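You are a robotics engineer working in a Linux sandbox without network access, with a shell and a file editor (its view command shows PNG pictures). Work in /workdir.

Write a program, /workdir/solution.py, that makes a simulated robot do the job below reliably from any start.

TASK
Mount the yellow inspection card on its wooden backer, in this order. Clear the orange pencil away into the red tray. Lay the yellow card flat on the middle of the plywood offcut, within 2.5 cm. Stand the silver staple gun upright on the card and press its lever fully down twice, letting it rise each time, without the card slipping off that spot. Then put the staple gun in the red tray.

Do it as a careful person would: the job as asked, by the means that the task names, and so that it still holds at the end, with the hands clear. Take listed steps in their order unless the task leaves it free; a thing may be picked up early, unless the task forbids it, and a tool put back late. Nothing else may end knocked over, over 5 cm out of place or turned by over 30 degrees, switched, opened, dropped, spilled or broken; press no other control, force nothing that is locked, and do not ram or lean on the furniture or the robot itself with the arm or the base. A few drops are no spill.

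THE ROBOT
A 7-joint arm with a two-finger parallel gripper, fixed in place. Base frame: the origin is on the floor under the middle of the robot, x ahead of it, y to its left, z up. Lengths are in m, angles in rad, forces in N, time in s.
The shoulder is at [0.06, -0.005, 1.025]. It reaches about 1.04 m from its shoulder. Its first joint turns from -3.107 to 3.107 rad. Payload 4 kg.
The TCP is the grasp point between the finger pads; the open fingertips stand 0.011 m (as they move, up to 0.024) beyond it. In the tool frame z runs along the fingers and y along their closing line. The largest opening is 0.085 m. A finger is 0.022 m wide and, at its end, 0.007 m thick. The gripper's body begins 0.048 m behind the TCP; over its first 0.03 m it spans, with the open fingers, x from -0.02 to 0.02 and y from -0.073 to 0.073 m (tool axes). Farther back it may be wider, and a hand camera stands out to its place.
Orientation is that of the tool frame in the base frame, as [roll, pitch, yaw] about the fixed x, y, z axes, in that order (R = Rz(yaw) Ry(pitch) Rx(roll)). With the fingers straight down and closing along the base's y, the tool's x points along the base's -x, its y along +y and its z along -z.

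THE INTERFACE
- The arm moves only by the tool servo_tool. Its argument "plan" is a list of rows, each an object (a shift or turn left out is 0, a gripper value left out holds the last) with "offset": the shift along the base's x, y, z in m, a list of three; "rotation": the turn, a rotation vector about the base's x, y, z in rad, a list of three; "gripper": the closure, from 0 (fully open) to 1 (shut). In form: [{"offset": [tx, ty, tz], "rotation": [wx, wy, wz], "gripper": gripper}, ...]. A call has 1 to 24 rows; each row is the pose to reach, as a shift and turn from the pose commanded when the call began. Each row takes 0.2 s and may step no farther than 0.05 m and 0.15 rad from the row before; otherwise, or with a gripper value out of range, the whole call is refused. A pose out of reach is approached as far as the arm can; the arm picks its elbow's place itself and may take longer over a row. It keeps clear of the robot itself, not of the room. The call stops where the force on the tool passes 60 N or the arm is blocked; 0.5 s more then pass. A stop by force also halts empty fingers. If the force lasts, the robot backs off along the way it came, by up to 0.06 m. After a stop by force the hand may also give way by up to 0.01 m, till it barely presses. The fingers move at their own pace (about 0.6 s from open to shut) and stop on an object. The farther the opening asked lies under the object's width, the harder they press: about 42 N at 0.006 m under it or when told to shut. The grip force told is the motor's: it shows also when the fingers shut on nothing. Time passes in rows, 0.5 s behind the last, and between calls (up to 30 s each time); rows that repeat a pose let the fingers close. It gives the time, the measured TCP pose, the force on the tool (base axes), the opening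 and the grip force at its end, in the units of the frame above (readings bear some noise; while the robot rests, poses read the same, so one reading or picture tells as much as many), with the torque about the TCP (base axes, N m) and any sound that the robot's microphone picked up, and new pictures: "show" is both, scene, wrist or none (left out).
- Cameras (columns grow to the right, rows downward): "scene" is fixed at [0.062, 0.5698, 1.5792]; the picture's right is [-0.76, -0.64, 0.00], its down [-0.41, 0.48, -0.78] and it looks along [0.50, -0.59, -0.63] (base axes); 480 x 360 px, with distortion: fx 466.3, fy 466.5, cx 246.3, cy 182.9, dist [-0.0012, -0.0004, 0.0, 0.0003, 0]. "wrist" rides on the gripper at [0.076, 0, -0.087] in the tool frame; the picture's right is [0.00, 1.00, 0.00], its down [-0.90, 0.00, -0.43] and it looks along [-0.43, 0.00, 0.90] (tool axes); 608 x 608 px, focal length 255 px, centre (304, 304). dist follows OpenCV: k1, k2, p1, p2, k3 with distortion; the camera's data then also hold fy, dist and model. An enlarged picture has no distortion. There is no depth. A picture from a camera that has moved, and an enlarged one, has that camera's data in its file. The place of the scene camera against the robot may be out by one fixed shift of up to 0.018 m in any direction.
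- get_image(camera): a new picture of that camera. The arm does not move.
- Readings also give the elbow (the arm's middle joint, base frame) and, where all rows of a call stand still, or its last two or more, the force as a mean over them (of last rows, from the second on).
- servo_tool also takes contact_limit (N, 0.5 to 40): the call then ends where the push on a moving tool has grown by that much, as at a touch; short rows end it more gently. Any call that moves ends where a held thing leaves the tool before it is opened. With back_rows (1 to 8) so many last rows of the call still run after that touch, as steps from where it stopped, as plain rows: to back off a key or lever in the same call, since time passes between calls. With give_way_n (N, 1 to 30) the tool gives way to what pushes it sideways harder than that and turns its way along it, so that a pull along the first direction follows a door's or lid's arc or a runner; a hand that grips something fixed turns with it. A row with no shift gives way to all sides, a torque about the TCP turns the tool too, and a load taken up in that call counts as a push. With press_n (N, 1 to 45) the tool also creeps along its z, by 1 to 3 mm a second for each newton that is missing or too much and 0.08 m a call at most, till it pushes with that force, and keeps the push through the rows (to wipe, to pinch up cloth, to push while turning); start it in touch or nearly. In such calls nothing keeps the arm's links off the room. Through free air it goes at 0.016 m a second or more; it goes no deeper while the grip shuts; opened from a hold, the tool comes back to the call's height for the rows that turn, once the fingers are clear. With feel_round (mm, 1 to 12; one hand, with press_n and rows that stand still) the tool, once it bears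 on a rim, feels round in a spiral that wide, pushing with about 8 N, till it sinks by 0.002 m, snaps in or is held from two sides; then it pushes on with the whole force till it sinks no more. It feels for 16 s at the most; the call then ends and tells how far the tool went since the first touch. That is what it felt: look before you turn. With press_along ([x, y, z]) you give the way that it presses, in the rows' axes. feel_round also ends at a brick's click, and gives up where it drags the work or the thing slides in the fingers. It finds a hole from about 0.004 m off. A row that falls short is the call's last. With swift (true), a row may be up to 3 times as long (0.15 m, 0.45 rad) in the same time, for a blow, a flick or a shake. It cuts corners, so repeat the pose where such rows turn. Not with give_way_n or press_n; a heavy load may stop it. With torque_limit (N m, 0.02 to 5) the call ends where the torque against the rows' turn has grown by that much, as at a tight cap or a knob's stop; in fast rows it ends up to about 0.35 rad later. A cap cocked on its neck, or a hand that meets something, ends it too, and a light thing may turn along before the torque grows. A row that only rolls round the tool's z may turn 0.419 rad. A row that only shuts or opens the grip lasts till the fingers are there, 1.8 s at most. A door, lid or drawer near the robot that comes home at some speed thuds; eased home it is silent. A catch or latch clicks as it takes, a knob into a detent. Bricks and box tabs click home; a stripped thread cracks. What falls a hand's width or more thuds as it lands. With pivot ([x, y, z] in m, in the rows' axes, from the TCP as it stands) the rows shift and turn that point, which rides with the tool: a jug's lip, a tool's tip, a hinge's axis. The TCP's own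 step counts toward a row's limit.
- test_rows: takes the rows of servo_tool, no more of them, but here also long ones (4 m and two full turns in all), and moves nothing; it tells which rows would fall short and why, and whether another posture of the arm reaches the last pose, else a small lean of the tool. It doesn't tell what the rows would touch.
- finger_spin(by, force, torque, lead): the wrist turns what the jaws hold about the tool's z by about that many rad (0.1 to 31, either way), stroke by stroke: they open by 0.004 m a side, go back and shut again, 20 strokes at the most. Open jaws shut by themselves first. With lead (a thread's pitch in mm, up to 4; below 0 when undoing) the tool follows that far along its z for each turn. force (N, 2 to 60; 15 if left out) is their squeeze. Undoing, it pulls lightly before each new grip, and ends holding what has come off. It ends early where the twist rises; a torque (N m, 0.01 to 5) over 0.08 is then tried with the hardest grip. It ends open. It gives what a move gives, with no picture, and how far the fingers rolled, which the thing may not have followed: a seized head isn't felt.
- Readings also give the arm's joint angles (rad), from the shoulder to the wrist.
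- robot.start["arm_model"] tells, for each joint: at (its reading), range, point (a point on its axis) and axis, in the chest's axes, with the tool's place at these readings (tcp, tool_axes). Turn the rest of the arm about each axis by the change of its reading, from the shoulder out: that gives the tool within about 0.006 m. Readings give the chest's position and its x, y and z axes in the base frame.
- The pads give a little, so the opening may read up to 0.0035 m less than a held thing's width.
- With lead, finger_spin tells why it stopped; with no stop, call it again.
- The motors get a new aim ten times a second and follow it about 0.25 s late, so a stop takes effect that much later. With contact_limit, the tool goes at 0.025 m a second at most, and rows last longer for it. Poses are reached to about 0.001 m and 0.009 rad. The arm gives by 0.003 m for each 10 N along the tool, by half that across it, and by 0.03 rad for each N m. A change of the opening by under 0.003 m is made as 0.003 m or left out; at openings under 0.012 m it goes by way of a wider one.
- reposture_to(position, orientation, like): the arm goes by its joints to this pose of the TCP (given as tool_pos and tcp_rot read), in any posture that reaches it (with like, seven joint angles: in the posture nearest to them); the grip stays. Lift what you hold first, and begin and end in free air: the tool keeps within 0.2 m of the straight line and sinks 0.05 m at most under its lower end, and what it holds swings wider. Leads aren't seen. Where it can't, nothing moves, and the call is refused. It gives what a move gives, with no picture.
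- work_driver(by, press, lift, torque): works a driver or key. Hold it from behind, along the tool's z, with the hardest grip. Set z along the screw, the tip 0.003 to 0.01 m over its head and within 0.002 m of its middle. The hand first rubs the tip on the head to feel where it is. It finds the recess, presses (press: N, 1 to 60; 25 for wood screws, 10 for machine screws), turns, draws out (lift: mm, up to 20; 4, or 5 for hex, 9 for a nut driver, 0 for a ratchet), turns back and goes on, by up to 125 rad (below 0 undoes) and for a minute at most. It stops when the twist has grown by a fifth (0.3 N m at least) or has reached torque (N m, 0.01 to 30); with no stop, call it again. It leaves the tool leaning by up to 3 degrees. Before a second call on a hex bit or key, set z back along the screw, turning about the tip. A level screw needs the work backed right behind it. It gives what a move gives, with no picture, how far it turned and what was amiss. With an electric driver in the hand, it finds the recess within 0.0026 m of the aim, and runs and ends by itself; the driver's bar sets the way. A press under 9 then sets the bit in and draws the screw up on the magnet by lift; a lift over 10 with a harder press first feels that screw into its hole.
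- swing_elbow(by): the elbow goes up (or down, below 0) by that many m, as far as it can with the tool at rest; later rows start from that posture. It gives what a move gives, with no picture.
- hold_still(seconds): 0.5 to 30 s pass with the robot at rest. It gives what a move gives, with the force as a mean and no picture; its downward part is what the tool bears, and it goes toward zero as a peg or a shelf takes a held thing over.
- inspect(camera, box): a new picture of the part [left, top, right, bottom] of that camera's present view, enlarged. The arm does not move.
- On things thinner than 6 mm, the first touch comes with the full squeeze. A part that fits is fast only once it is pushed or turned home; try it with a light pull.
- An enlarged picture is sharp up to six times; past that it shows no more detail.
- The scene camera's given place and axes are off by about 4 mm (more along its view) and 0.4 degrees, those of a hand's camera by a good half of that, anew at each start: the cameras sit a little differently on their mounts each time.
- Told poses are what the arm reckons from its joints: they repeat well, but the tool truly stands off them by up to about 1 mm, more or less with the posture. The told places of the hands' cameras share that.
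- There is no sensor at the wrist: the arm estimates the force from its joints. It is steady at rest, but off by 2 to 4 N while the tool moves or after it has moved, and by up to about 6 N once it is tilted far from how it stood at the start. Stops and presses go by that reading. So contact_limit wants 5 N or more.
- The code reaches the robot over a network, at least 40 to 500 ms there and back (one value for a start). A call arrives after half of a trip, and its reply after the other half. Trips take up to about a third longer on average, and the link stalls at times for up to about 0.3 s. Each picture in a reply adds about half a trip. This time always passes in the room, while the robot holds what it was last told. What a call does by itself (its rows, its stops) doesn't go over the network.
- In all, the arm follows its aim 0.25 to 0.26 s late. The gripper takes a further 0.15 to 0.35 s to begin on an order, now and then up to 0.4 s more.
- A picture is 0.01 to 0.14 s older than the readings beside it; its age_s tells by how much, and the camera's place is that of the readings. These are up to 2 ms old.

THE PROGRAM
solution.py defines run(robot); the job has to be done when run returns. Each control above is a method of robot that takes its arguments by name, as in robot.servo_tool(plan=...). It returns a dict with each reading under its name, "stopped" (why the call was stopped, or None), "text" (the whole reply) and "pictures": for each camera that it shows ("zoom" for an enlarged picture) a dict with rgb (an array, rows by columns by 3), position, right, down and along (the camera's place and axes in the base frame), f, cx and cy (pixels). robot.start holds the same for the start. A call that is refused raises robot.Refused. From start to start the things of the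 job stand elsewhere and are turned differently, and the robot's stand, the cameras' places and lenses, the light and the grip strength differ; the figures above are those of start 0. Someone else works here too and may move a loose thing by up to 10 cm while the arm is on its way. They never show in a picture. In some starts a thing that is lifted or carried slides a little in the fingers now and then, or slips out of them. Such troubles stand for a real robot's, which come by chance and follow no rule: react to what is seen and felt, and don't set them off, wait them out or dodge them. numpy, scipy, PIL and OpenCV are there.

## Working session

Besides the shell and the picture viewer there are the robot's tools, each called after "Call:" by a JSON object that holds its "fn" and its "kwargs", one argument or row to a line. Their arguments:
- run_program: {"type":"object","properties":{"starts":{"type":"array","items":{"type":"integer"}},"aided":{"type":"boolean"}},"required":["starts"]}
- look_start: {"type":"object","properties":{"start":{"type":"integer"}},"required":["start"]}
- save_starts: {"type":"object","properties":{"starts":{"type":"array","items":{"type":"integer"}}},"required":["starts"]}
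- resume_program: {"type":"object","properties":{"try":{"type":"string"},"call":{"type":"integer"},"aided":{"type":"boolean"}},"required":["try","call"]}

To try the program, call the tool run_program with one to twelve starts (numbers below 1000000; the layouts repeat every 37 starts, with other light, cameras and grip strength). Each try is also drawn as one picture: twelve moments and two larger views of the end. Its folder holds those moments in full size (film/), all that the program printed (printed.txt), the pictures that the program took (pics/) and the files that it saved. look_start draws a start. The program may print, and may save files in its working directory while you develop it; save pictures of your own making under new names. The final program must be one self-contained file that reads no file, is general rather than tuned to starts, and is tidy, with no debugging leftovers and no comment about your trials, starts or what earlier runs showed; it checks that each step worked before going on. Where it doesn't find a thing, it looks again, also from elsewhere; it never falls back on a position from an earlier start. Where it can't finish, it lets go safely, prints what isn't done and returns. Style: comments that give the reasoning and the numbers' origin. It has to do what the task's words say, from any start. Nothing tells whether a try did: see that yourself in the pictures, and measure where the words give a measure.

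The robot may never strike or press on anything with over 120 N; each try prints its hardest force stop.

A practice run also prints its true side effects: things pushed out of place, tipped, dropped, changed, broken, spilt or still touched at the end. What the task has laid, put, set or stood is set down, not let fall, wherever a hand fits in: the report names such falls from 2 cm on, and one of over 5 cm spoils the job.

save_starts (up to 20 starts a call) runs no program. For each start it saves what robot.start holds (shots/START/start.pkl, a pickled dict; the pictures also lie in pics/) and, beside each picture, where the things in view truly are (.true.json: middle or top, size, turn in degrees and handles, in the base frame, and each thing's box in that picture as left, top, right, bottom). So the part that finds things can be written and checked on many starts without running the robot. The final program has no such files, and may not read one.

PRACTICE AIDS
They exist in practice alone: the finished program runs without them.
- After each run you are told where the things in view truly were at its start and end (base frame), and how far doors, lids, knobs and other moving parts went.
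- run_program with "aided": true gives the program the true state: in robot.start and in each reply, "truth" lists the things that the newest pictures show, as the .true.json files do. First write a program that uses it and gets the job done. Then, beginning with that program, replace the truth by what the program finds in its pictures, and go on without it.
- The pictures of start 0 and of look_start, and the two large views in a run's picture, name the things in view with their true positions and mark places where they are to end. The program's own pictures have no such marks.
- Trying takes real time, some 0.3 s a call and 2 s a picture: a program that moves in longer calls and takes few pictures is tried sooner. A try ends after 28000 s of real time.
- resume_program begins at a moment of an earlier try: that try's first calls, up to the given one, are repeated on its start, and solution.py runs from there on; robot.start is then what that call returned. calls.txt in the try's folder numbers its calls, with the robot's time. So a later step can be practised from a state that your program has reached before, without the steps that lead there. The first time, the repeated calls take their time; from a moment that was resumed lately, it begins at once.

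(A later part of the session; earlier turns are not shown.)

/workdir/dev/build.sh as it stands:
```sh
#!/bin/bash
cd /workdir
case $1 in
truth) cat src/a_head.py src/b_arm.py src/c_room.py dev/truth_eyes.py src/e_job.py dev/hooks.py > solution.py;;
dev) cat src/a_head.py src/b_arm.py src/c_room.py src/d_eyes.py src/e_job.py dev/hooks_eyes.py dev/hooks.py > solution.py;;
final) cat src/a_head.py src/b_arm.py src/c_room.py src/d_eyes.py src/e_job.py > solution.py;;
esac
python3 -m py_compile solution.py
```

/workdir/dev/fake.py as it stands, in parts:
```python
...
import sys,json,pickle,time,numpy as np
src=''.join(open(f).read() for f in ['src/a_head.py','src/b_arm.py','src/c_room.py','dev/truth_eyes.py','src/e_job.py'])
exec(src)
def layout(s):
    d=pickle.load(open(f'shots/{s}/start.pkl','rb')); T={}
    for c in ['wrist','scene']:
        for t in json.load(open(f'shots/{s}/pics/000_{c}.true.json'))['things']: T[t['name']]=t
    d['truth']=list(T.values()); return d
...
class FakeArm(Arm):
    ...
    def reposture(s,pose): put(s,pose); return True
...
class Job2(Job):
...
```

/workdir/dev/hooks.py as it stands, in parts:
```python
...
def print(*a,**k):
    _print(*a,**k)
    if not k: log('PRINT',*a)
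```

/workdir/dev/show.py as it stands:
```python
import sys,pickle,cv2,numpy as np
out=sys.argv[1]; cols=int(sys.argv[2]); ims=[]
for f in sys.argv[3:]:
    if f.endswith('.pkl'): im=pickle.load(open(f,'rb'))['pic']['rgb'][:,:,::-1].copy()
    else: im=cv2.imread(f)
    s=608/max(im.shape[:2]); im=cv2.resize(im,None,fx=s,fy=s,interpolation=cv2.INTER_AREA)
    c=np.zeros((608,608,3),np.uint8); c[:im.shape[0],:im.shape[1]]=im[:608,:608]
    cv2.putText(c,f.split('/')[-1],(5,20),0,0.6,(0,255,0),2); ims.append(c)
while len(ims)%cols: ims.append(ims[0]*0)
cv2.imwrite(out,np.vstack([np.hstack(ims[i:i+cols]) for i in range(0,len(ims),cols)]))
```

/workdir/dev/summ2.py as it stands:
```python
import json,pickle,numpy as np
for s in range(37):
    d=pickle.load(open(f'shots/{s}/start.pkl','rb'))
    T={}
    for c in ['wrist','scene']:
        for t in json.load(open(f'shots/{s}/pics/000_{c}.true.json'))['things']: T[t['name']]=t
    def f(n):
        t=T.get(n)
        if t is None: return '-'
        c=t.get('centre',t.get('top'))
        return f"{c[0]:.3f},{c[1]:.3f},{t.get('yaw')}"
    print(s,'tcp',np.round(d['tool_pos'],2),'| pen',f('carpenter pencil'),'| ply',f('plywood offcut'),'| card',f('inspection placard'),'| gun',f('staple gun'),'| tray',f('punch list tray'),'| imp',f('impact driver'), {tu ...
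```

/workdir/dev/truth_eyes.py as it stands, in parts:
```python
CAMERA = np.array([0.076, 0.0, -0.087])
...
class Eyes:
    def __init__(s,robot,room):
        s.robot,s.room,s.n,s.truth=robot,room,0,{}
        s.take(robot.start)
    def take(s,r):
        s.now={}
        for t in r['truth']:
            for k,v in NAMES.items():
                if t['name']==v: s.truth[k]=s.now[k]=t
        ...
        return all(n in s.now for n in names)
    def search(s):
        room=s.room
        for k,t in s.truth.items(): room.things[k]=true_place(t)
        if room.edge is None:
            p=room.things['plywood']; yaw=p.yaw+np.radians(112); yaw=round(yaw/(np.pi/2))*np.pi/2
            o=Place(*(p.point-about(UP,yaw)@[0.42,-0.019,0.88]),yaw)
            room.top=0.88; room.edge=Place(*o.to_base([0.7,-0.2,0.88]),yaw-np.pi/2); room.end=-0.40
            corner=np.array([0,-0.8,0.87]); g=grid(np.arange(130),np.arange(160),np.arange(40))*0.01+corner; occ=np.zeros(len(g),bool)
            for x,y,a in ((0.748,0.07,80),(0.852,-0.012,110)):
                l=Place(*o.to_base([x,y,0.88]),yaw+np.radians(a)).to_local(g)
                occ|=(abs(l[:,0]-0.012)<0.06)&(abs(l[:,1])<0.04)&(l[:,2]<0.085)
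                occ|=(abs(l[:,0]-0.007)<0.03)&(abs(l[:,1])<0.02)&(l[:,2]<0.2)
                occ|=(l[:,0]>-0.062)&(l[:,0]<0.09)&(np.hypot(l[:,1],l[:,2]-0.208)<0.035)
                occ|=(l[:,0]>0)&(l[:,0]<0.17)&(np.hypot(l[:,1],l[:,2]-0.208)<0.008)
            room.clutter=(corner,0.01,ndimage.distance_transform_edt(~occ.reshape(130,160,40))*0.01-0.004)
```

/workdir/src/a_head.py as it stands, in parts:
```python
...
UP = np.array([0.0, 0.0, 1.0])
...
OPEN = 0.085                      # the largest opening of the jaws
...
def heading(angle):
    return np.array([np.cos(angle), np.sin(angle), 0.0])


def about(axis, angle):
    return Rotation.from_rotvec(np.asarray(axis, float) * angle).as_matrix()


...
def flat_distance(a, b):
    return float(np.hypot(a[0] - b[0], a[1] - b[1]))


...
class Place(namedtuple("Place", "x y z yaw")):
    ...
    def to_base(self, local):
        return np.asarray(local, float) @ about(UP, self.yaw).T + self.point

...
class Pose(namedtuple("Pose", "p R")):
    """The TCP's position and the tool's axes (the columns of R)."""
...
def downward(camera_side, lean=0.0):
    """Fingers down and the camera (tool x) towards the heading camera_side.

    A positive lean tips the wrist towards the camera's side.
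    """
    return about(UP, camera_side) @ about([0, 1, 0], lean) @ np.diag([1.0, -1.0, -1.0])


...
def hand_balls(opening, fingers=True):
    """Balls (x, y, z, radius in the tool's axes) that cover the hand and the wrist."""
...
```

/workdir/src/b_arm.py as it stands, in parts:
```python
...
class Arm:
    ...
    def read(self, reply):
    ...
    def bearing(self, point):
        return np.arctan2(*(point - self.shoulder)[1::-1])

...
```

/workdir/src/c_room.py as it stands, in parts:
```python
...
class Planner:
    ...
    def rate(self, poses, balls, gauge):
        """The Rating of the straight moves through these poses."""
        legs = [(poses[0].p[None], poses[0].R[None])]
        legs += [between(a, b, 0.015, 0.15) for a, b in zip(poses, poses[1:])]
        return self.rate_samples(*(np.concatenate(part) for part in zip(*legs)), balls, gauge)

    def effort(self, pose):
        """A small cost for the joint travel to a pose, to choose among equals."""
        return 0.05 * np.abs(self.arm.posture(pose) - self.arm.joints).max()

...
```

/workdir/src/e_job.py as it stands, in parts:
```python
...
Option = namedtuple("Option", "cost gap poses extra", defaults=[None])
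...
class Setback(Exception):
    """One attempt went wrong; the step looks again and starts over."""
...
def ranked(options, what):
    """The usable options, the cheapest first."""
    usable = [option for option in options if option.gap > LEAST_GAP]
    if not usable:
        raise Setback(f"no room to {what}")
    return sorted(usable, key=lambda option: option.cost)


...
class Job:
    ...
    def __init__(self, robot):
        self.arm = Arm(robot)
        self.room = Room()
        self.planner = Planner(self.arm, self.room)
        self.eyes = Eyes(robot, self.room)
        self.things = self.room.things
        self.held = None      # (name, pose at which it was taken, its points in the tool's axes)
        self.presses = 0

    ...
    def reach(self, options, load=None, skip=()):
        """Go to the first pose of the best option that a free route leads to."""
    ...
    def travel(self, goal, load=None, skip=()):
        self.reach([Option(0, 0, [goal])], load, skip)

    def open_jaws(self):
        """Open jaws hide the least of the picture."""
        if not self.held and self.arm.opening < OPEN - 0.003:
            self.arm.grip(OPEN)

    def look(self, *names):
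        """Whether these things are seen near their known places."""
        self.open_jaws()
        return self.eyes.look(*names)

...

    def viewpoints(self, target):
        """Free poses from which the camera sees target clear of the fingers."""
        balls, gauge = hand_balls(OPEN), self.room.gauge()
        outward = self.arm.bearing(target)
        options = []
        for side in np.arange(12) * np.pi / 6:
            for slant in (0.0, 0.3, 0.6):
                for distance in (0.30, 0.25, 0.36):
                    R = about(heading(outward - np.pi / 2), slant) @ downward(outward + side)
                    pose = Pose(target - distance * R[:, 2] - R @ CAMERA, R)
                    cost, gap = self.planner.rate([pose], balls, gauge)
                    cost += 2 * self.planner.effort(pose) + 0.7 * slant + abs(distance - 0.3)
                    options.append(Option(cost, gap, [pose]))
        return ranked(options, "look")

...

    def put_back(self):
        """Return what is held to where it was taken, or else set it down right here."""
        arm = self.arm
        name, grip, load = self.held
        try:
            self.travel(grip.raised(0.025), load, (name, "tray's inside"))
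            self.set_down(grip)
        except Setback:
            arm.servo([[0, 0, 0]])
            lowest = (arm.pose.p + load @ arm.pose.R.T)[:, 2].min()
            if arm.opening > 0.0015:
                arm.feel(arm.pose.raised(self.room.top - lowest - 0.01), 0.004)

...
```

View /workdir/view/a.png

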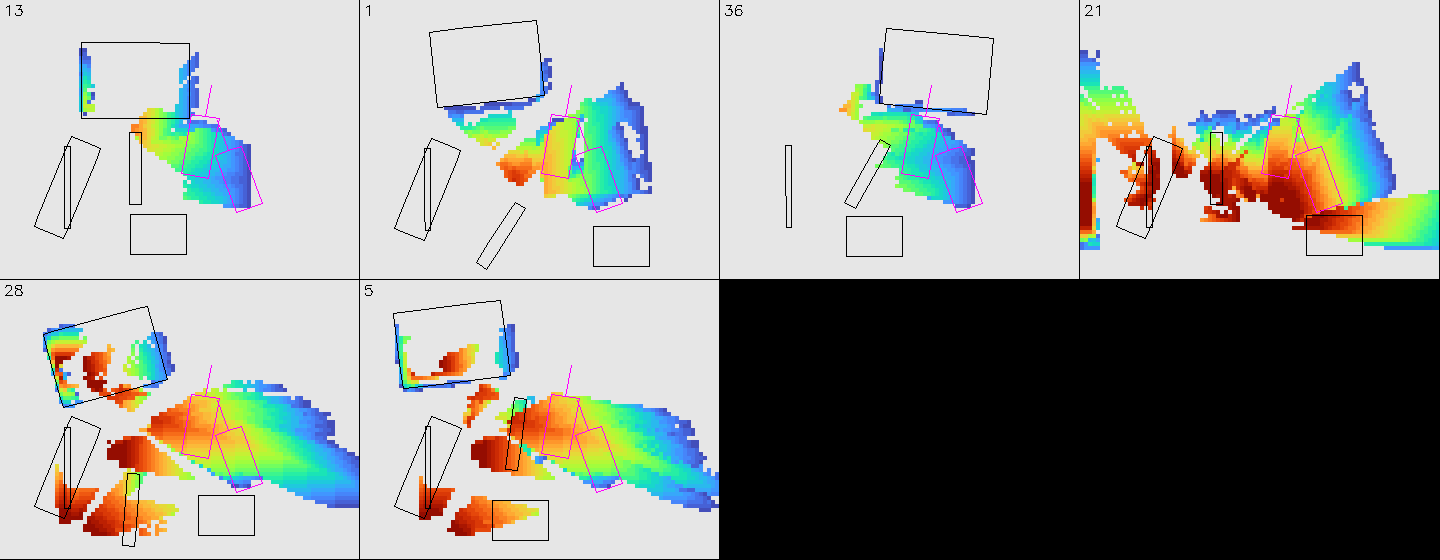

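```bash
cd /workdir && python3 dev/show.py view/a.png 3 runs/009_start9/v00[1-3].pkl runs/009_start36/v00[1-3].pkl runs/010_start21/v00[134].pkl && python3 - <<'EOF'
import cv2
im=cv2.imread('/workdir/view/a.png'); cv2.imwrite('/workdir/view/a.png',cv2.resize(im,None,fx=0.8,fy=0.8,interpolation=cv2.INTER_AREA))
EOF
python3 dev/summ2.py
```

```text
0 tcp [ 0.33 -0.19  1.21] | pen 0.470,-0.031,-90.0 | ply 0.470,-0.019,-112.0 | card 0.681,-0.124,0.0 | gun 0.641,0.060,-118.0 | tray 0.656,0.279,-3.0 | imp - True [0.88, 0.883]
1 tcp [ 0.36 -0.12  1.18] | pen 0.469,0.080,180.0 | ply 0.481,0.080,158.0 | card 0.336,-0.408,-90.0 | gun 0.363,-0.104,-33.0 | tray 0.797,-0.071,96.0 | imp 0.570,-0.248,-10.0 True [0.88, 0.883]
2 tcp [ 0.36 -0.11  1.18] | pen 0.420,0.019,-90.0 | ply 0.420,0.031,-112.0 | card 0.605,-0.083,0.0 | gun 0.590,0.080,-90.0 | tray 0.497,0.301,-3.0 | imp - True [0.88, 0.883]
3 tcp [0.37 0.09 1.18] | pen 0.420,-0.031,-90.0 | ply 0.420,-0.019,-112.0 | card 0.659,-0.142,0.0 | gun 0.628,0.005,66.0 | tray 0.504,0.240,7.0 | imp 0.748,0.070,80.0 True [0.88, 0.883]
4 tcp [0.38 0.26 1.18] | pen 0.420,-0.081,-90.0 | ply 0.420,-0.069,-112.0 | card 0.674,-0.182,0.0 | gun 0.627,-0.088,179.0 | tray 0.559,0.240,8.0 | imp - True [0.88, 0.883]
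5 tcp [ 0.36 -0.12  1.21] | pen 0.420,-0.031,-90.0 | ply 0.420,-0.019,-112.0 | card 0.651,-0.150,0.0 | gun 0.640,0.065,83.0 | tray 0.479,0.289,7.0 | imp - True [0.88, 0.883]
6 tcp [0.36 0.12 1.18] | pen 0.420,-0.081,-90.0 | ply 0.420,-0.069,-112.0 | card 0.705,-0.185,0.0 | gun 0.590,-0.020,-90.0 | tray 0.653,0.217,-6.0 | imp 0.748,0.020,80.0 True [0.88, 0.883]
7 tcp [0.38 0.02 1.18] | pen 0.420,0.019,-90.0 | ply 0.420,0.031,-112.0 | card 0.787,-0.112,0.0 | gun 0.581,-0.064,-102.0 | tray 0.455,0.315,-149.0 | imp 0.748,0.120,80.0 True [0.88, 0.883]
8 tcp [ 0.28 -0.25  1.21] | pen 0.420,-0.031,-90.0 | ply 0.420,-0.019,-112.0 | card 0.643,-0.164,0.0 | gun 0.633,0.037,92.0 | tray 0.466,0.281,-7.0 | imp - True [0.88, 0.883]
9 tcp [0.36 0.1  1.22] | pen 0.420,0.019,-90.0 | ply 0.420,0.031,-112.0 | card 0.891,-0.112,0.0 | gun 0.599,0.117,-44.0 | tray 0.590,0.300,0.0 | imp 0.748,0.120,80.0 True [0.88, 0.883]
10 tcp [0.38 0.26 1.18] | pen 0.470,-0.031,-90.0 | ply 0.470,-0.019,-112.0 | card 0.722,-0.156,0.0 | gun 0.630,0.056,67.0 | tray 0.594,0.274,-2.0 | imp - True [0.88, 0.883]
11 tcp [0.36 0.12 1.18] | pen 0.420,-0.031,-90.0 | ply 0.420,-0.019,-112.0 | card 0.729,-0.147,0.0 | gun 0.612,-0.079,-81.0 | tray 0.517,0.296,175.0 | imp 0.748,0.070,80.0 True [0.88, 0.883]
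12 tcp [0.37 0.08 1.18] | pen 0.420,0.019,-90.0 | ply 0.420,0.031,-112.0 | card 0.785,-0.104,0.0 | gun 0.576,-0.007,108.0 | tray 0.634,0.326,1.0 | imp 0.748,0.120,80.0 True [0.88, 0.883]
13 tcp [0.43 0.17 1.18] | pen 0.420,-0.031,-90.0 | ply 0.420,-0.019,-112.0 | card 0.649,-0.136,0.0 | gun 0.590,0.030,-90.0 | tray 0.590,0.250,0.0 | imp 0.748,0.070,80.0 True [0.88, 0.883]
14 tcp [ 0.37 -0.06  1.18] | pen 0.420,0.019,-90.0 | ply 0.420,0.031,-112.0 | card 0.619,-0.102,0.0 | gun 0.585,0.060,74.0 | tray 0.721,0.343,-174.0 | imp 0.748,0.120,80.0 True [0.88, 0.883]
15 tcp [0.41 0.21 1.2 ] | pen 0.420,-0.031,-90.0 | ply 0.420,-0.019,-112.0 | card 0.658,-0.152,0.0 | gun 0.603,-0.002,63.0 | tray 0.612,0.284,175.0 | imp 0.748,0.070,80.0 True [0.88, 0.883]
16 tcp [0.42 0.18 1.18] | pen 0.420,-0.031,-90.0 | ply 0.420,-0.019,-112.0 | card 0.678,-0.147,0.0 | gun 0.625,0.055,119.0 | tray 0.590,0.250,0.0 | imp 0.748,0.070,80.0 True [0.88, 0.883]
17 tcp [0.37 0.08 1.22] | pen 0.470,0.019,-90.0 | ply 0.470,0.031,-112.0 | card 0.754,-0.098,0.0 | gun 0.620,0.126,-88.0 | tray 0.481,0.336,1.0 | imp - True [0.88, 0.883]
18 tcp [0.36 0.11 1.18] | pen 0.420,-0.031,-90.0 | ply 0.420,-0.019,-112.0 | card 0.749,-0.149,0.0 | gun 0.600,-0.055,67.0 | tray 0.487,0.282,-175.0 | imp 0.748,0.070,80.0 True [0.88, 0.883]
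19 tcp [ 0.35 -0.14  1.18] | pen 0.470,-0.081,-90.0 | ply 0.470,-0.069,-112.0 | card 0.770,-0.187,0.0 | gun 0.657,-0.036,-87.0 | tray 0.640,0.200,0.0 | imp - True [0.88, 0.883]
20 tcp [ 0.35 -0.13  1.18] | pen 0.470,-0.031,-90.0 | ply 0.470,-0.019,-112.0 | card 0.817,-0.155,0.0 | gun 0.626,-0.017,-86.0 | tray 0.535,0.268,168.0 | imp - True [0.88, 0.883]
21 tcp [ 0.36 -0.11  1.18] | pen 0.469,0.080,180.0 | ply 0.481,0.080,158.0 | card 0.361,-0.384,-90.0 | gun 0.530,-0.090,180.0 | tray 0.750,-0.090,-90.0 | imp 0.570,-0.248,-10.0 True [0.88, 0.883]
22 tcp [ 0.3  -0.23  1.18] | pen 0.420,-0.031,-90.0 | ply 0.420,-0.019,-112.0 | card 0.736,-0.136,0.0 | gun 0.592,0.011,88.0 | tray 0.581,0.273,-174.0 | imp - True [0.88, 0.883]
23 tcp [ 0.36 -0.09  1.2 ] | pen 0.470,-0.081,-90.0 | ply 0.470,-0.069,-112.0 | card 0.810,-0.196,0.0 | gun 0.621,-0.038,103.0 | tray 0.709,0.241,179.0 | imp - True [0.88, 0.883]
24 tcp [0.38 0.26 1.18] | pen 0.470,-0.031,-90.0 | ply 0.470,-0.019,-112.0 | card 0.781,-0.145,0.0 | gun 0.613,-0.002,-81.0 | tray 0.574,0.237,0.0 | imp - True [0.88, 0.883]
25 tcp [ 0.35 -0.28  1.18] | pen 0.420,-0.031,-90.0 | ply 0.420,-0.019,-112.0 | card 0.707,-0.083,0.0 | gun 0.590,0.030,-90.0 | tray 0.592,0.280,-15.0 | imp - True [0.88, 0.883]
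26 tcp [0.38 0.01 1.18] | pen 0.420,0.019,-90.0 | ply 0.420,0.031,-112.0 | card 0.775,-0.107,0.0 | gun 0.590,0.080,-90.0 | tray 0.513,0.306,-175.0 | imp 0.748,0.120,80.0 True [0.88, 0.883]
27 tcp [ 0.38 -0.    1.18] | pen 0.470,-0.081,-90.0 | ply 0.470,-0.069,-112.0 | card 0.639,-0.196,0.0 | gun 0.640,-0.020,-90.0 | tray 0.576,0.193,180.0 | imp 0.798,0.020,80.0 True [0.88, 0.883]
28 tcp [0.37 0.28 1.18] | pen 0.420,-0.031,-90.0 | ply 0.420,-0.019,-112.0 | card 0.818,-0.138,0.0 | gun 0.579,-0.124,-94.0 | tray 0.513,0.258,-165.0 | imp - True [0.88, 0.883]
29 tcp [0.3  0.23 1.25] | pen 0.420,-0.031,-90.0 | ply 0.420,-0.019,-112.0 | card 0.820,-0.162,0.0 | gun 0.603,-0.073,-95.0 | tray 0.712,0.278,-3.0 | imp - True [0.88, 0.883]
30 tcp [0.38 0.02 1.18] | pen 0.420,-0.031,-90.0 | ply 0.420,-0.019,-112.0 | card 0.733,-0.142,0.0 | gun 0.394,0.170,179.0 | tray 0.674,0.279,7.0 | imp 0.748,0.070,80.0 True [0.88, 0.883]
31 tcp [0.37 0.05 1.18] | pen 0.420,-0.081,-90.0 | ply 0.420,-0.069,-112.0 | card 0.660,-0.190,0.0 | gun 0.632,-0.008,111.0 | tray 0.657,0.218,6.0 | imp 0.748,0.020,80.0 True [0.88, 0.883]
32 tcp [0.38 0.24 1.18] | pen 0.420,-0.031,-90.0 | ply 0.420,-0.019,-112.0 | card 0.713,-0.145,0.0 | gun 0.571,-0.016,72.0 | tray 0.590,0.250,0.0 | imp 0.748,0.070,80.0 True [0.88, 0.883]
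33 tcp [0.28 0.25 1.26] | pen 0.420,0.019,-90.0 | ply 0.420,0.031,-112.0 | card 0.667,-0.106,0.0 | gun 0.629,0.087,73.0 | tray 0.590,0.300,0.0 | imp - True [0.88, 0.883]
34 tcp [ 0.37 -0.06  1.18] | pen 0.420,-0.031,-90.0 | ply 0.420,-0.019,-112.0 | card 0.773,-0.143,0.0 | gun 0.641,-0.060,1.0 | tray 0.590,0.250,0.0 | imp 0.748,0.070,80.0 True [0.88, 0.883]
35 tcp [ 0.3  -0.22  1.24] | pen 0.420,-0.081,-90.0 | ply 0.420,-0.069,-112.0 | card 0.684,-0.196,0.0 | gun 0.590,-0.027,-71.0 | tray 0.570,0.226,-12.0 | imp - True [0.88, 0.883]
36 tcp [0.38 0.01 1.18] | pen 0.420,-0.081,-90.0 | ply 0.420,-0.069,-112.0 | card 0.635,-0.194,0.0 | gun 0.617,-0.039,-120.0 | tray 0.791,0.217,175.0 | imp 0.748,0.020,80.0 True [0.88, 0.883]
```

View /workdir/view/a.png

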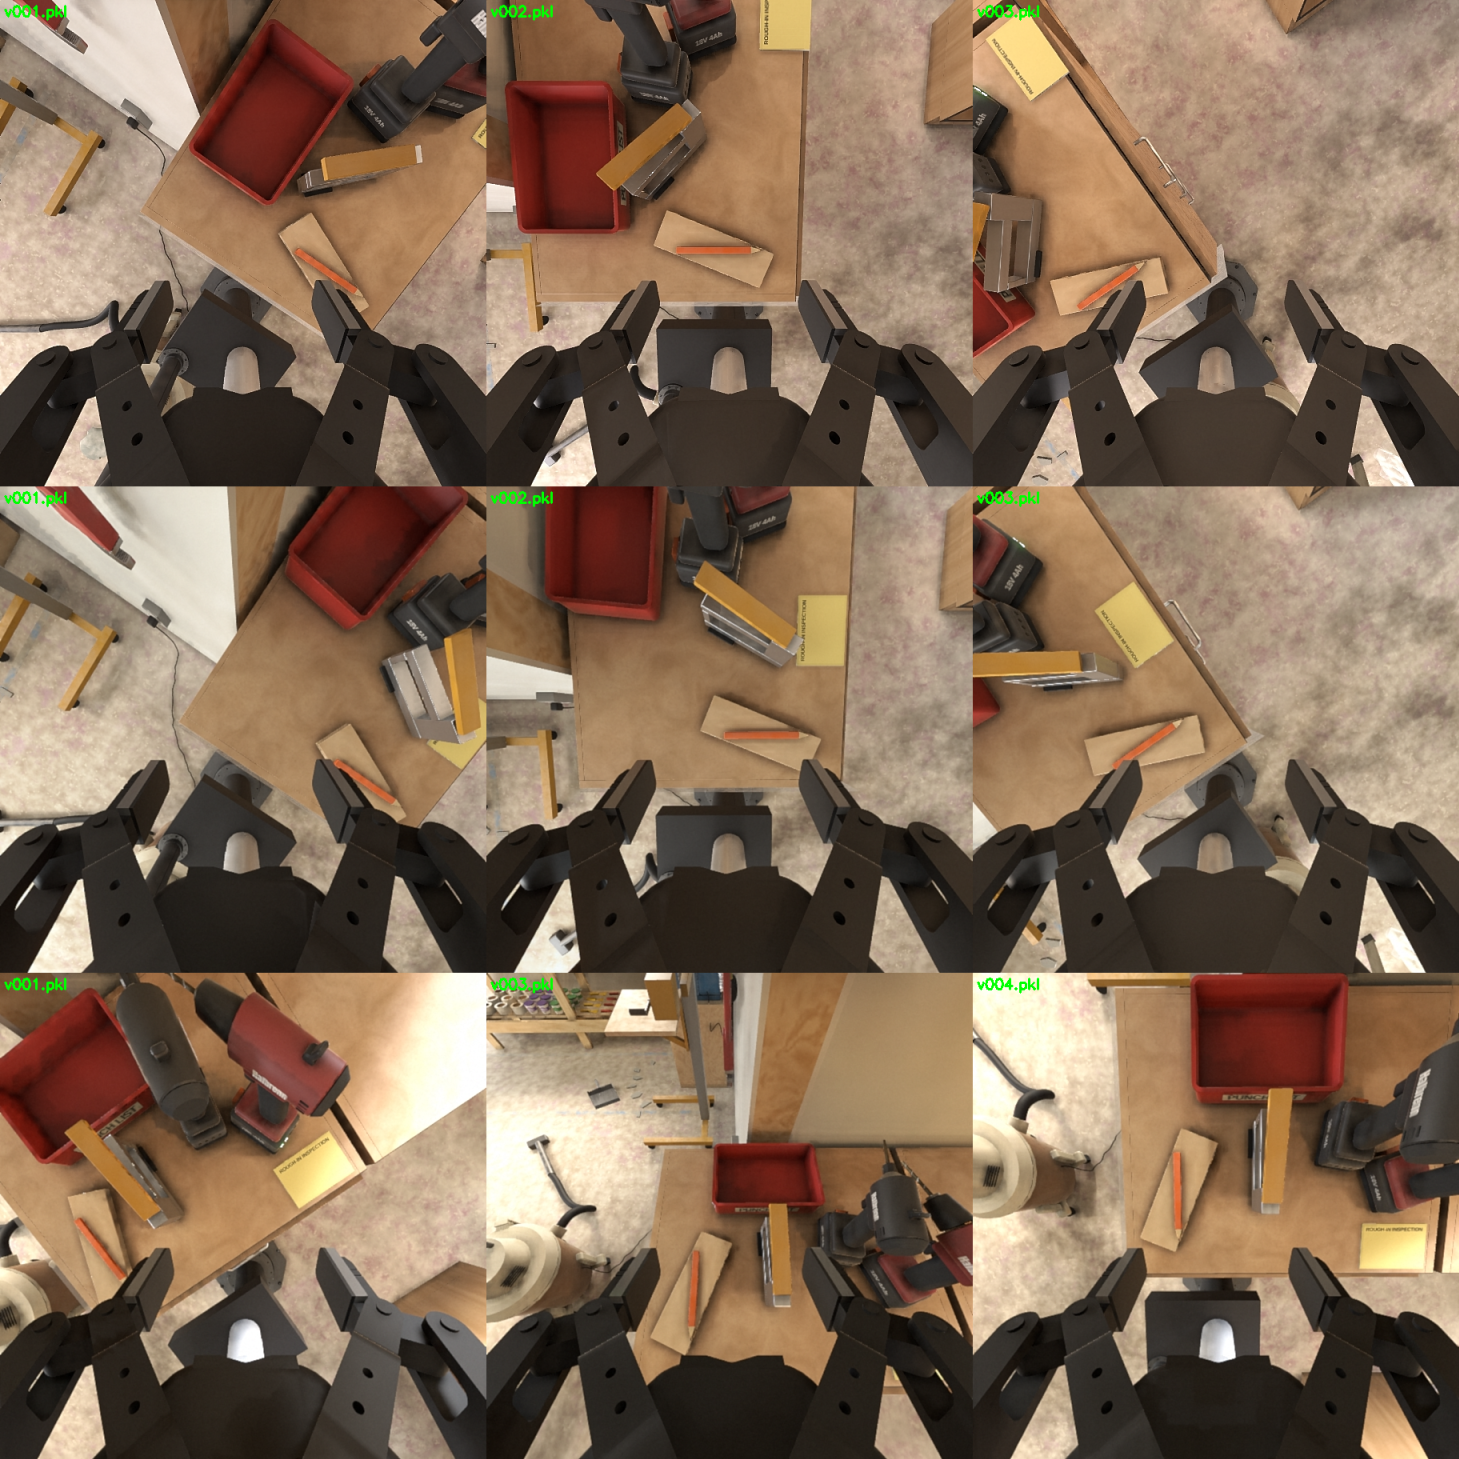

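```bash
cd /workdir && python3 - <<'EOF'
s=open('src/e_job.py').read()
i=s.index("    def viewpoints(self, target):"); j=s.index("    def put_back(self):")
new='''    def viewpoints(self, target, rays):
        """Free poses that put the camera at one of target + rays, the earlier the better.

        The fingers point about at the target, which then shows well above them.
        """
        balls, gauge = hand_balls(OPEN), self.room.gauge()
        outward = self.arm.bearing(target)
        options = []
        for rank, ray in enumerate(rays):
            tip = np.cross(UP, ray)
            aim = about(tip / (np.linalg.norm(tip) + 1e-9), np.arctan2(np.linalg.norm(tip), ray[2]))
            for side in np.arange(12) * np.pi / 6:
                R = aim @ about(UP, outward + side) @ downward(0, -0.1)
                pose = Pose(target + ray - R @ CAMERA, R)
                cost, gap = self.planner.rate([pose], balls, gauge)
                options.append(Option(cost + 2 * self.planner.effort(pose) + 0.08 * rank, gap, [pose]))
        return ranked(options, "look")

    def locate(self, *names):
        """Look at things from close above the first; search for any that is not there."""
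        for attempt in range(3):
            before = self.things[names[0]]
            distance = {"tray": 0.40, "gun": 0.36}.get(names[0], 0.30)
            inward = -heading(self.arm.bearing(before.point))
            rays = [scale * distance * (np.cos(slant) * UP + np.sin(slant) * inward)
                    for slant in (0.0, 0.3, 0.6) for scale in (1, 0.85, 1.2)]
            self.reach(self.viewpoints(before.point, rays))
            if self.look(*names):
                if flat_distance(before, self.things[names[0]]) < 0.05:
                    return self.things[names[0]]
            else:
                self.survey()
        raise Setback(f"the {' or '.join(names)} cannot be seen")

    def survey(self):
        """Look over the bench from high places near the robot, then from its front."""
        arm, room = self.arm, self.room
        self.open_jaws()
        views = []
        for azimuth in sorted((-0.6, 0.0, 0.6), key=lambda a: a * -np.sign(arm.pose.p[1])):
            pose = Pose(arm.shoulder + 0.37 * heading(azimuth) + 0.25 * UP, downward(azimuth, -0.5))
            if room.edge is None:
                arm.reposture(pose)
            else:
                self.travel(pose)
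            views.append(self.eyes.snap())
        self.eyes.search(views)
        for along in (0.36, 0.25):
            target = room.edge.to_base([-0.25, room.end - np.sign(room.end) * 0.45, 0.10])
            rays = [room.edge.to_base([0.03, room.end - np.sign(room.end) * (along - back), height]) - target
                    for back in (0, 0.03, 0.06, 0.1) for height in (0.36, 0.31)]
            self.reach(self.viewpoints(target, rays))
            views.append(self.eyes.snap())

'''
s=s[:i]+new+s[j:]
s=s.replace("Eyes(robot, self.room)","Eyes(robot, self.room, self.arm.shoulder)")
open('src/e_job.py','w').write(s)
s=open('dev/truth_eyes.py').read()
s=s.replace("def __init__(s,robot,room):","def __init__(s,robot,room,sh):").replace("def search(s):","def search(s,views=None):")
open('dev/truth_eyes.py','w').write(s)
EOF
cat > dev/exp_survey.py <<'EOF'

def run(robot):
    job=Job(robot)
    for c in ('scene',): job.eyes.take(robot.get_image(camera=c))
    job.survey()
    job.locate('tray'); job.locate('gun')
EOF
cat > /tmp/t.py <<'EOF'
exec(open('dev/fake.py').read())
Arm,Eyes=FakeArm,FakeEyes
for s in (0,1,4,7,9,19,21,23,36):
    r=R(); r.start=layout(s); job=JOB=Job2(r)
    def snap(tag=''): a=job.arm; print('   ',np.round(a.pose.p+a.pose.R@CAMERA,2),np.round(a.pose.R[:,2],2),np.round(a.pose.R[:,0],2),np.round(a.joints,1))
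    job.eyes.snap=snap; print(s); job.survey()
EOF
python3 /tmp/t.py
```

```text
0
    [ 0.39 -0.22  1.39] [ 0.4  -0.27 -0.88] [ 0.72 -0.5   0.48] [-0.6 -0.2  0.   1.4  0.   1.4  0. ]
    [0.45 0.   1.39] [ 0.48  0.   -0.88] [0.88 0.   0.48] [ 0.  -0.2  0.   1.4 -0.   1.4  0. ]
    [0.39 0.22 1.39] [ 0.4   0.27 -0.88] [0.72 0.5  0.48] [ 0.6 -0.2  0.   1.4 -0.   1.4 -0. ]
    [ 0.71 -0.23  1.24] [ 0.32  0.7  -0.63] [ 0.93 -0.12  0.34] [-0.6  0.9  0.   0.5 -0.9  1.9  0.4]
    [ 0.6  -0.23  1.24] [ 0.53  0.57 -0.63] [ 0.59 -0.78 -0.22] [-0.7  0.4  0.   1.2 -0.9  1.5 -0.3]
1
    [ 0.39 -0.22  1.39] [ 0.4  -0.27 -0.88] [ 0.72 -0.5   0.48] [-0.6 -0.2  0.   1.4 -0.   1.4  0. ]
    [0.46 0.   1.39] [ 0.48  0.   -0.88] [0.88 0.   0.48] [ 0.  -0.2  0.   1.4 -0.   1.4  0. ]
    [0.39 0.22 1.39] [ 0.4   0.27 -0.88] [0.72 0.5  0.48] [ 0.6 -0.2  0.   1.4  0.   1.4 -0. ]
    [ 0.27 -0.16  1.24] [ 0.68 -0.15 -0.72] [-0.36  0.78 -0.51] [-1.1 -0.3  0.   1.8 -0.7  1.2 -2.8]
    [ 0.27 -0.02  1.24] [ 0.55 -0.58 -0.6 ] [-0.8  -0.57 -0.19] [ 0.8 -0.2  0.   2.   0.9  1.5  2.8]
4
    [0.39 0.22 1.39] [ 0.4   0.27 -0.88] [0.72 0.5  0.48] [ 0.6 -0.2  0.   1.4 -0.   1.4  0. ]
    [ 0.45 -0.    1.39] [ 0.48  0.   -0.88] [0.88 0.   0.48] [ 0.  -0.2  0.   1.4 -0.   1.4  0. ]
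    [ 0.39 -0.22  1.39] [ 0.4  -0.27 -0.88] [ 0.72 -0.5   0.48] [-0.6 -0.2  0.   1.4  0.   1.4 -0. ]
    [ 0.66 -0.28  1.19] [ 0.34  0.73 -0.6 ] [ 0.86 -0.49 -0.11] [-0.7  0.8  0.   0.8 -0.9  1.8  0. ]
    [ 0.55 -0.28  1.24] [ 0.52  0.57 -0.63] [ 0.55 -0.79 -0.27] [-0.8  0.4  0.   1.2 -0.9  1.6 -0.3]
7
    [0.39 0.22 1.39] [ 0.4   0.27 -0.88] [0.72 0.5  0.48] [ 0.6 -0.2  0.   1.4 -0.   1.4  0. ]
    [0.46 0.   1.39] [ 0.48  0.   -0.88] [0.88 0.   0.48] [ 0.  -0.2  0.   1.4 -0.   1.4  0. ]
    [ 0.39 -0.22  1.39] [ 0.4  -0.27 -0.88] [ 0.72 -0.5   0.48] [-0.6 -0.2  0.   1.4  0.   1.4 -0. ]
    [ 0.66 -0.18  1.24] [ 0.3   0.65 -0.7 ] [ 0.65 -0.67 -0.35] [-0.5  0.6  0.   0.8 -0.8  1.8 -0.6]
    [ 0.55 -0.18  1.24] [ 0.49  0.57 -0.66] [ 0.26 -0.82 -0.51] [-0.6  0.3  0.   1.3 -0.9  1.5 -0.8]
9
    [0.39 0.22 1.39] [ 0.4   0.27 -0.88] [0.72 0.5  0.48] [ 0.6 -0.2  0.   1.4 -0.   1.4 -0. ]
    [0.46 0.   1.39] [ 0.48  0.   -0.88] [0.88 0.   0.48] [ 0.  -0.2  0.   1.4 -0.   1.4  0. ]
    [ 0.39 -0.22  1.39] [ 0.4  -0.27 -0.88] [ 0.72 -0.5   0.48] [-0.6 -0.2  0.   1.4  0.   1.4  0. ]
    [ 0.66 -0.18  1.24] [ 0.3   0.65 -0.7 ] [ 0.65 -0.67 -0.35] [-0.5  0.6  0.   0.8 -0.8  1.8 -0.6]
    [ 0.55 -0.18  1.24] [ 0.49  0.57 -0.66] [ 0.26 -0.82 -0.51] [-0.6  0.3  0.   1.3 -0.9  1.5 -0.8]
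19
    [ 0.39 -0.22  1.39] [ 0.4  -0.27 -0.88] [ 0.72 -0.5   0.48] [-0.6 -0.2  0.   1.4  0.   1.4 -0. ]
    [0.45 0.   1.39] [ 0.48  0.   -0.88] [0.88 0.   0.48] [ 0.  -0.2  0.   1.4 -0.   1.4  0. ]
    [0.39 0.22 1.39] [ 0.4   0.27 -0.88] [0.72 0.5  0.48] [ 0.6 -0.2  0.   1.4 -0.   1.4  0. ]
    [ 0.68 -0.28  1.24] [ 0.39  0.65 -0.65] [ 0.85 -0.53 -0.03] [-0.7  0.8  0.   0.6 -0.9  1.8 -0.1]
    [ 0.6  -0.28  1.24] [ 0.52  0.57 -0.63] [ 0.55 -0.79 -0.27] [-0.7  0.5  0.   1.  -0.9  1.6 -0.4]
21
    [ 0.39 -0.22  1.39] [ 0.4  -0.27 -0.88] [ 0.72 -0.5   0.48] [-0.6 -0.2  0.   1.4 -0.   1.4  0. ]
    [ 0.45 -0.    1.39] [ 0.48  0.   -0.88] [0.88 0.   0.48] [ 0.  -0.2  0.   1.4 -0.   1.4  0. ]
    [0.39 0.22 1.39] [ 0.4   0.27 -0.88] [0.72 0.5  0.48] [ 0.6 -0.2  0.   1.4  0.   1.4 -0. ]
    [ 0.27 -0.16  1.24] [ 0.68 -0.15 -0.72] [-0.36  0.78 -0.51] [-1.1 -0.3  0.   1.8 -0.6  1.1 -2.8]
    [ 0.27 -0.02  1.24] [ 0.55 -0.58 -0.6 ] [-0.8  -0.57 -0.19] [ 0.8 -0.2  0.   2.   0.9  1.5  2.8]
23
    [ 0.39 -0.22  1.39] [ 0.4  -0.27 -0.88] [ 0.72 -0.5   0.48] [-0.6 -0.2  0.   1.4  0.   1.4 -0. ]
    [0.46 0.   1.39] [ 0.48  0.   -0.88] [0.88 0.   0.48] [ 0.  -0.2  0.   1.4 -0.   1.4  0. ]
    [0.39 0.22 1.39] [ 0.4   0.27 -0.88] [0.72 0.5  0.48] [ 0.6 -0.2  0.   1.4 -0.   1.4  0. ]
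    [ 0.68 -0.28  1.24] [ 0.39  0.65 -0.65] [ 0.85 -0.53 -0.02] [-0.7  0.8  0.   0.6 -0.9  1.8 -0.1]
    [ 0.6  -0.28  1.24] [ 0.52  0.57 -0.63] [ 0.55 -0.79 -0.27] [-0.7  0.5  0.   1.  -0.9  1.6 -0.4]
36
    [0.39 0.22 1.39] [ 0.4   0.27 -0.88] [0.72 0.5  0.48] [ 0.6 -0.2  0.   1.4 -0.   1.4  0. ]
    [ 0.45 -0.    1.39] [ 0.48  0.   -0.88] [0.88 0.   0.48] [ 0.  -0.2  0.   1.4 -0.   1.4  0. ]
    [ 0.39 -0.22  1.39] [ 0.4  -0.27 -0.88] [ 0.72 -0.5   0.48] [-0.6 -0.2  0.   1.4  0.   1.4 -0. ]
    [ 0.66 -0.28  1.19] [ 0.34  0.73 -0.6 ] [ 0.86 -0.49 -0.11] [-0.7  0.8  0.   0.8 -0.9  1.8  0. ]
    [ 0.55 -0.28  1.24] [ 0.52  0.57 -0.63] [ 0.55 -0.79 -0.27] [-0.8  0.4  0.   1.2 -0.9  1.6 -0.3]
```

```bash
cd /workdir && dev/build.sh truth && cat dev/exp_survey.py >> solution.py && python3 -m py_compile solution.py && echo ok
```

```text
ok
```

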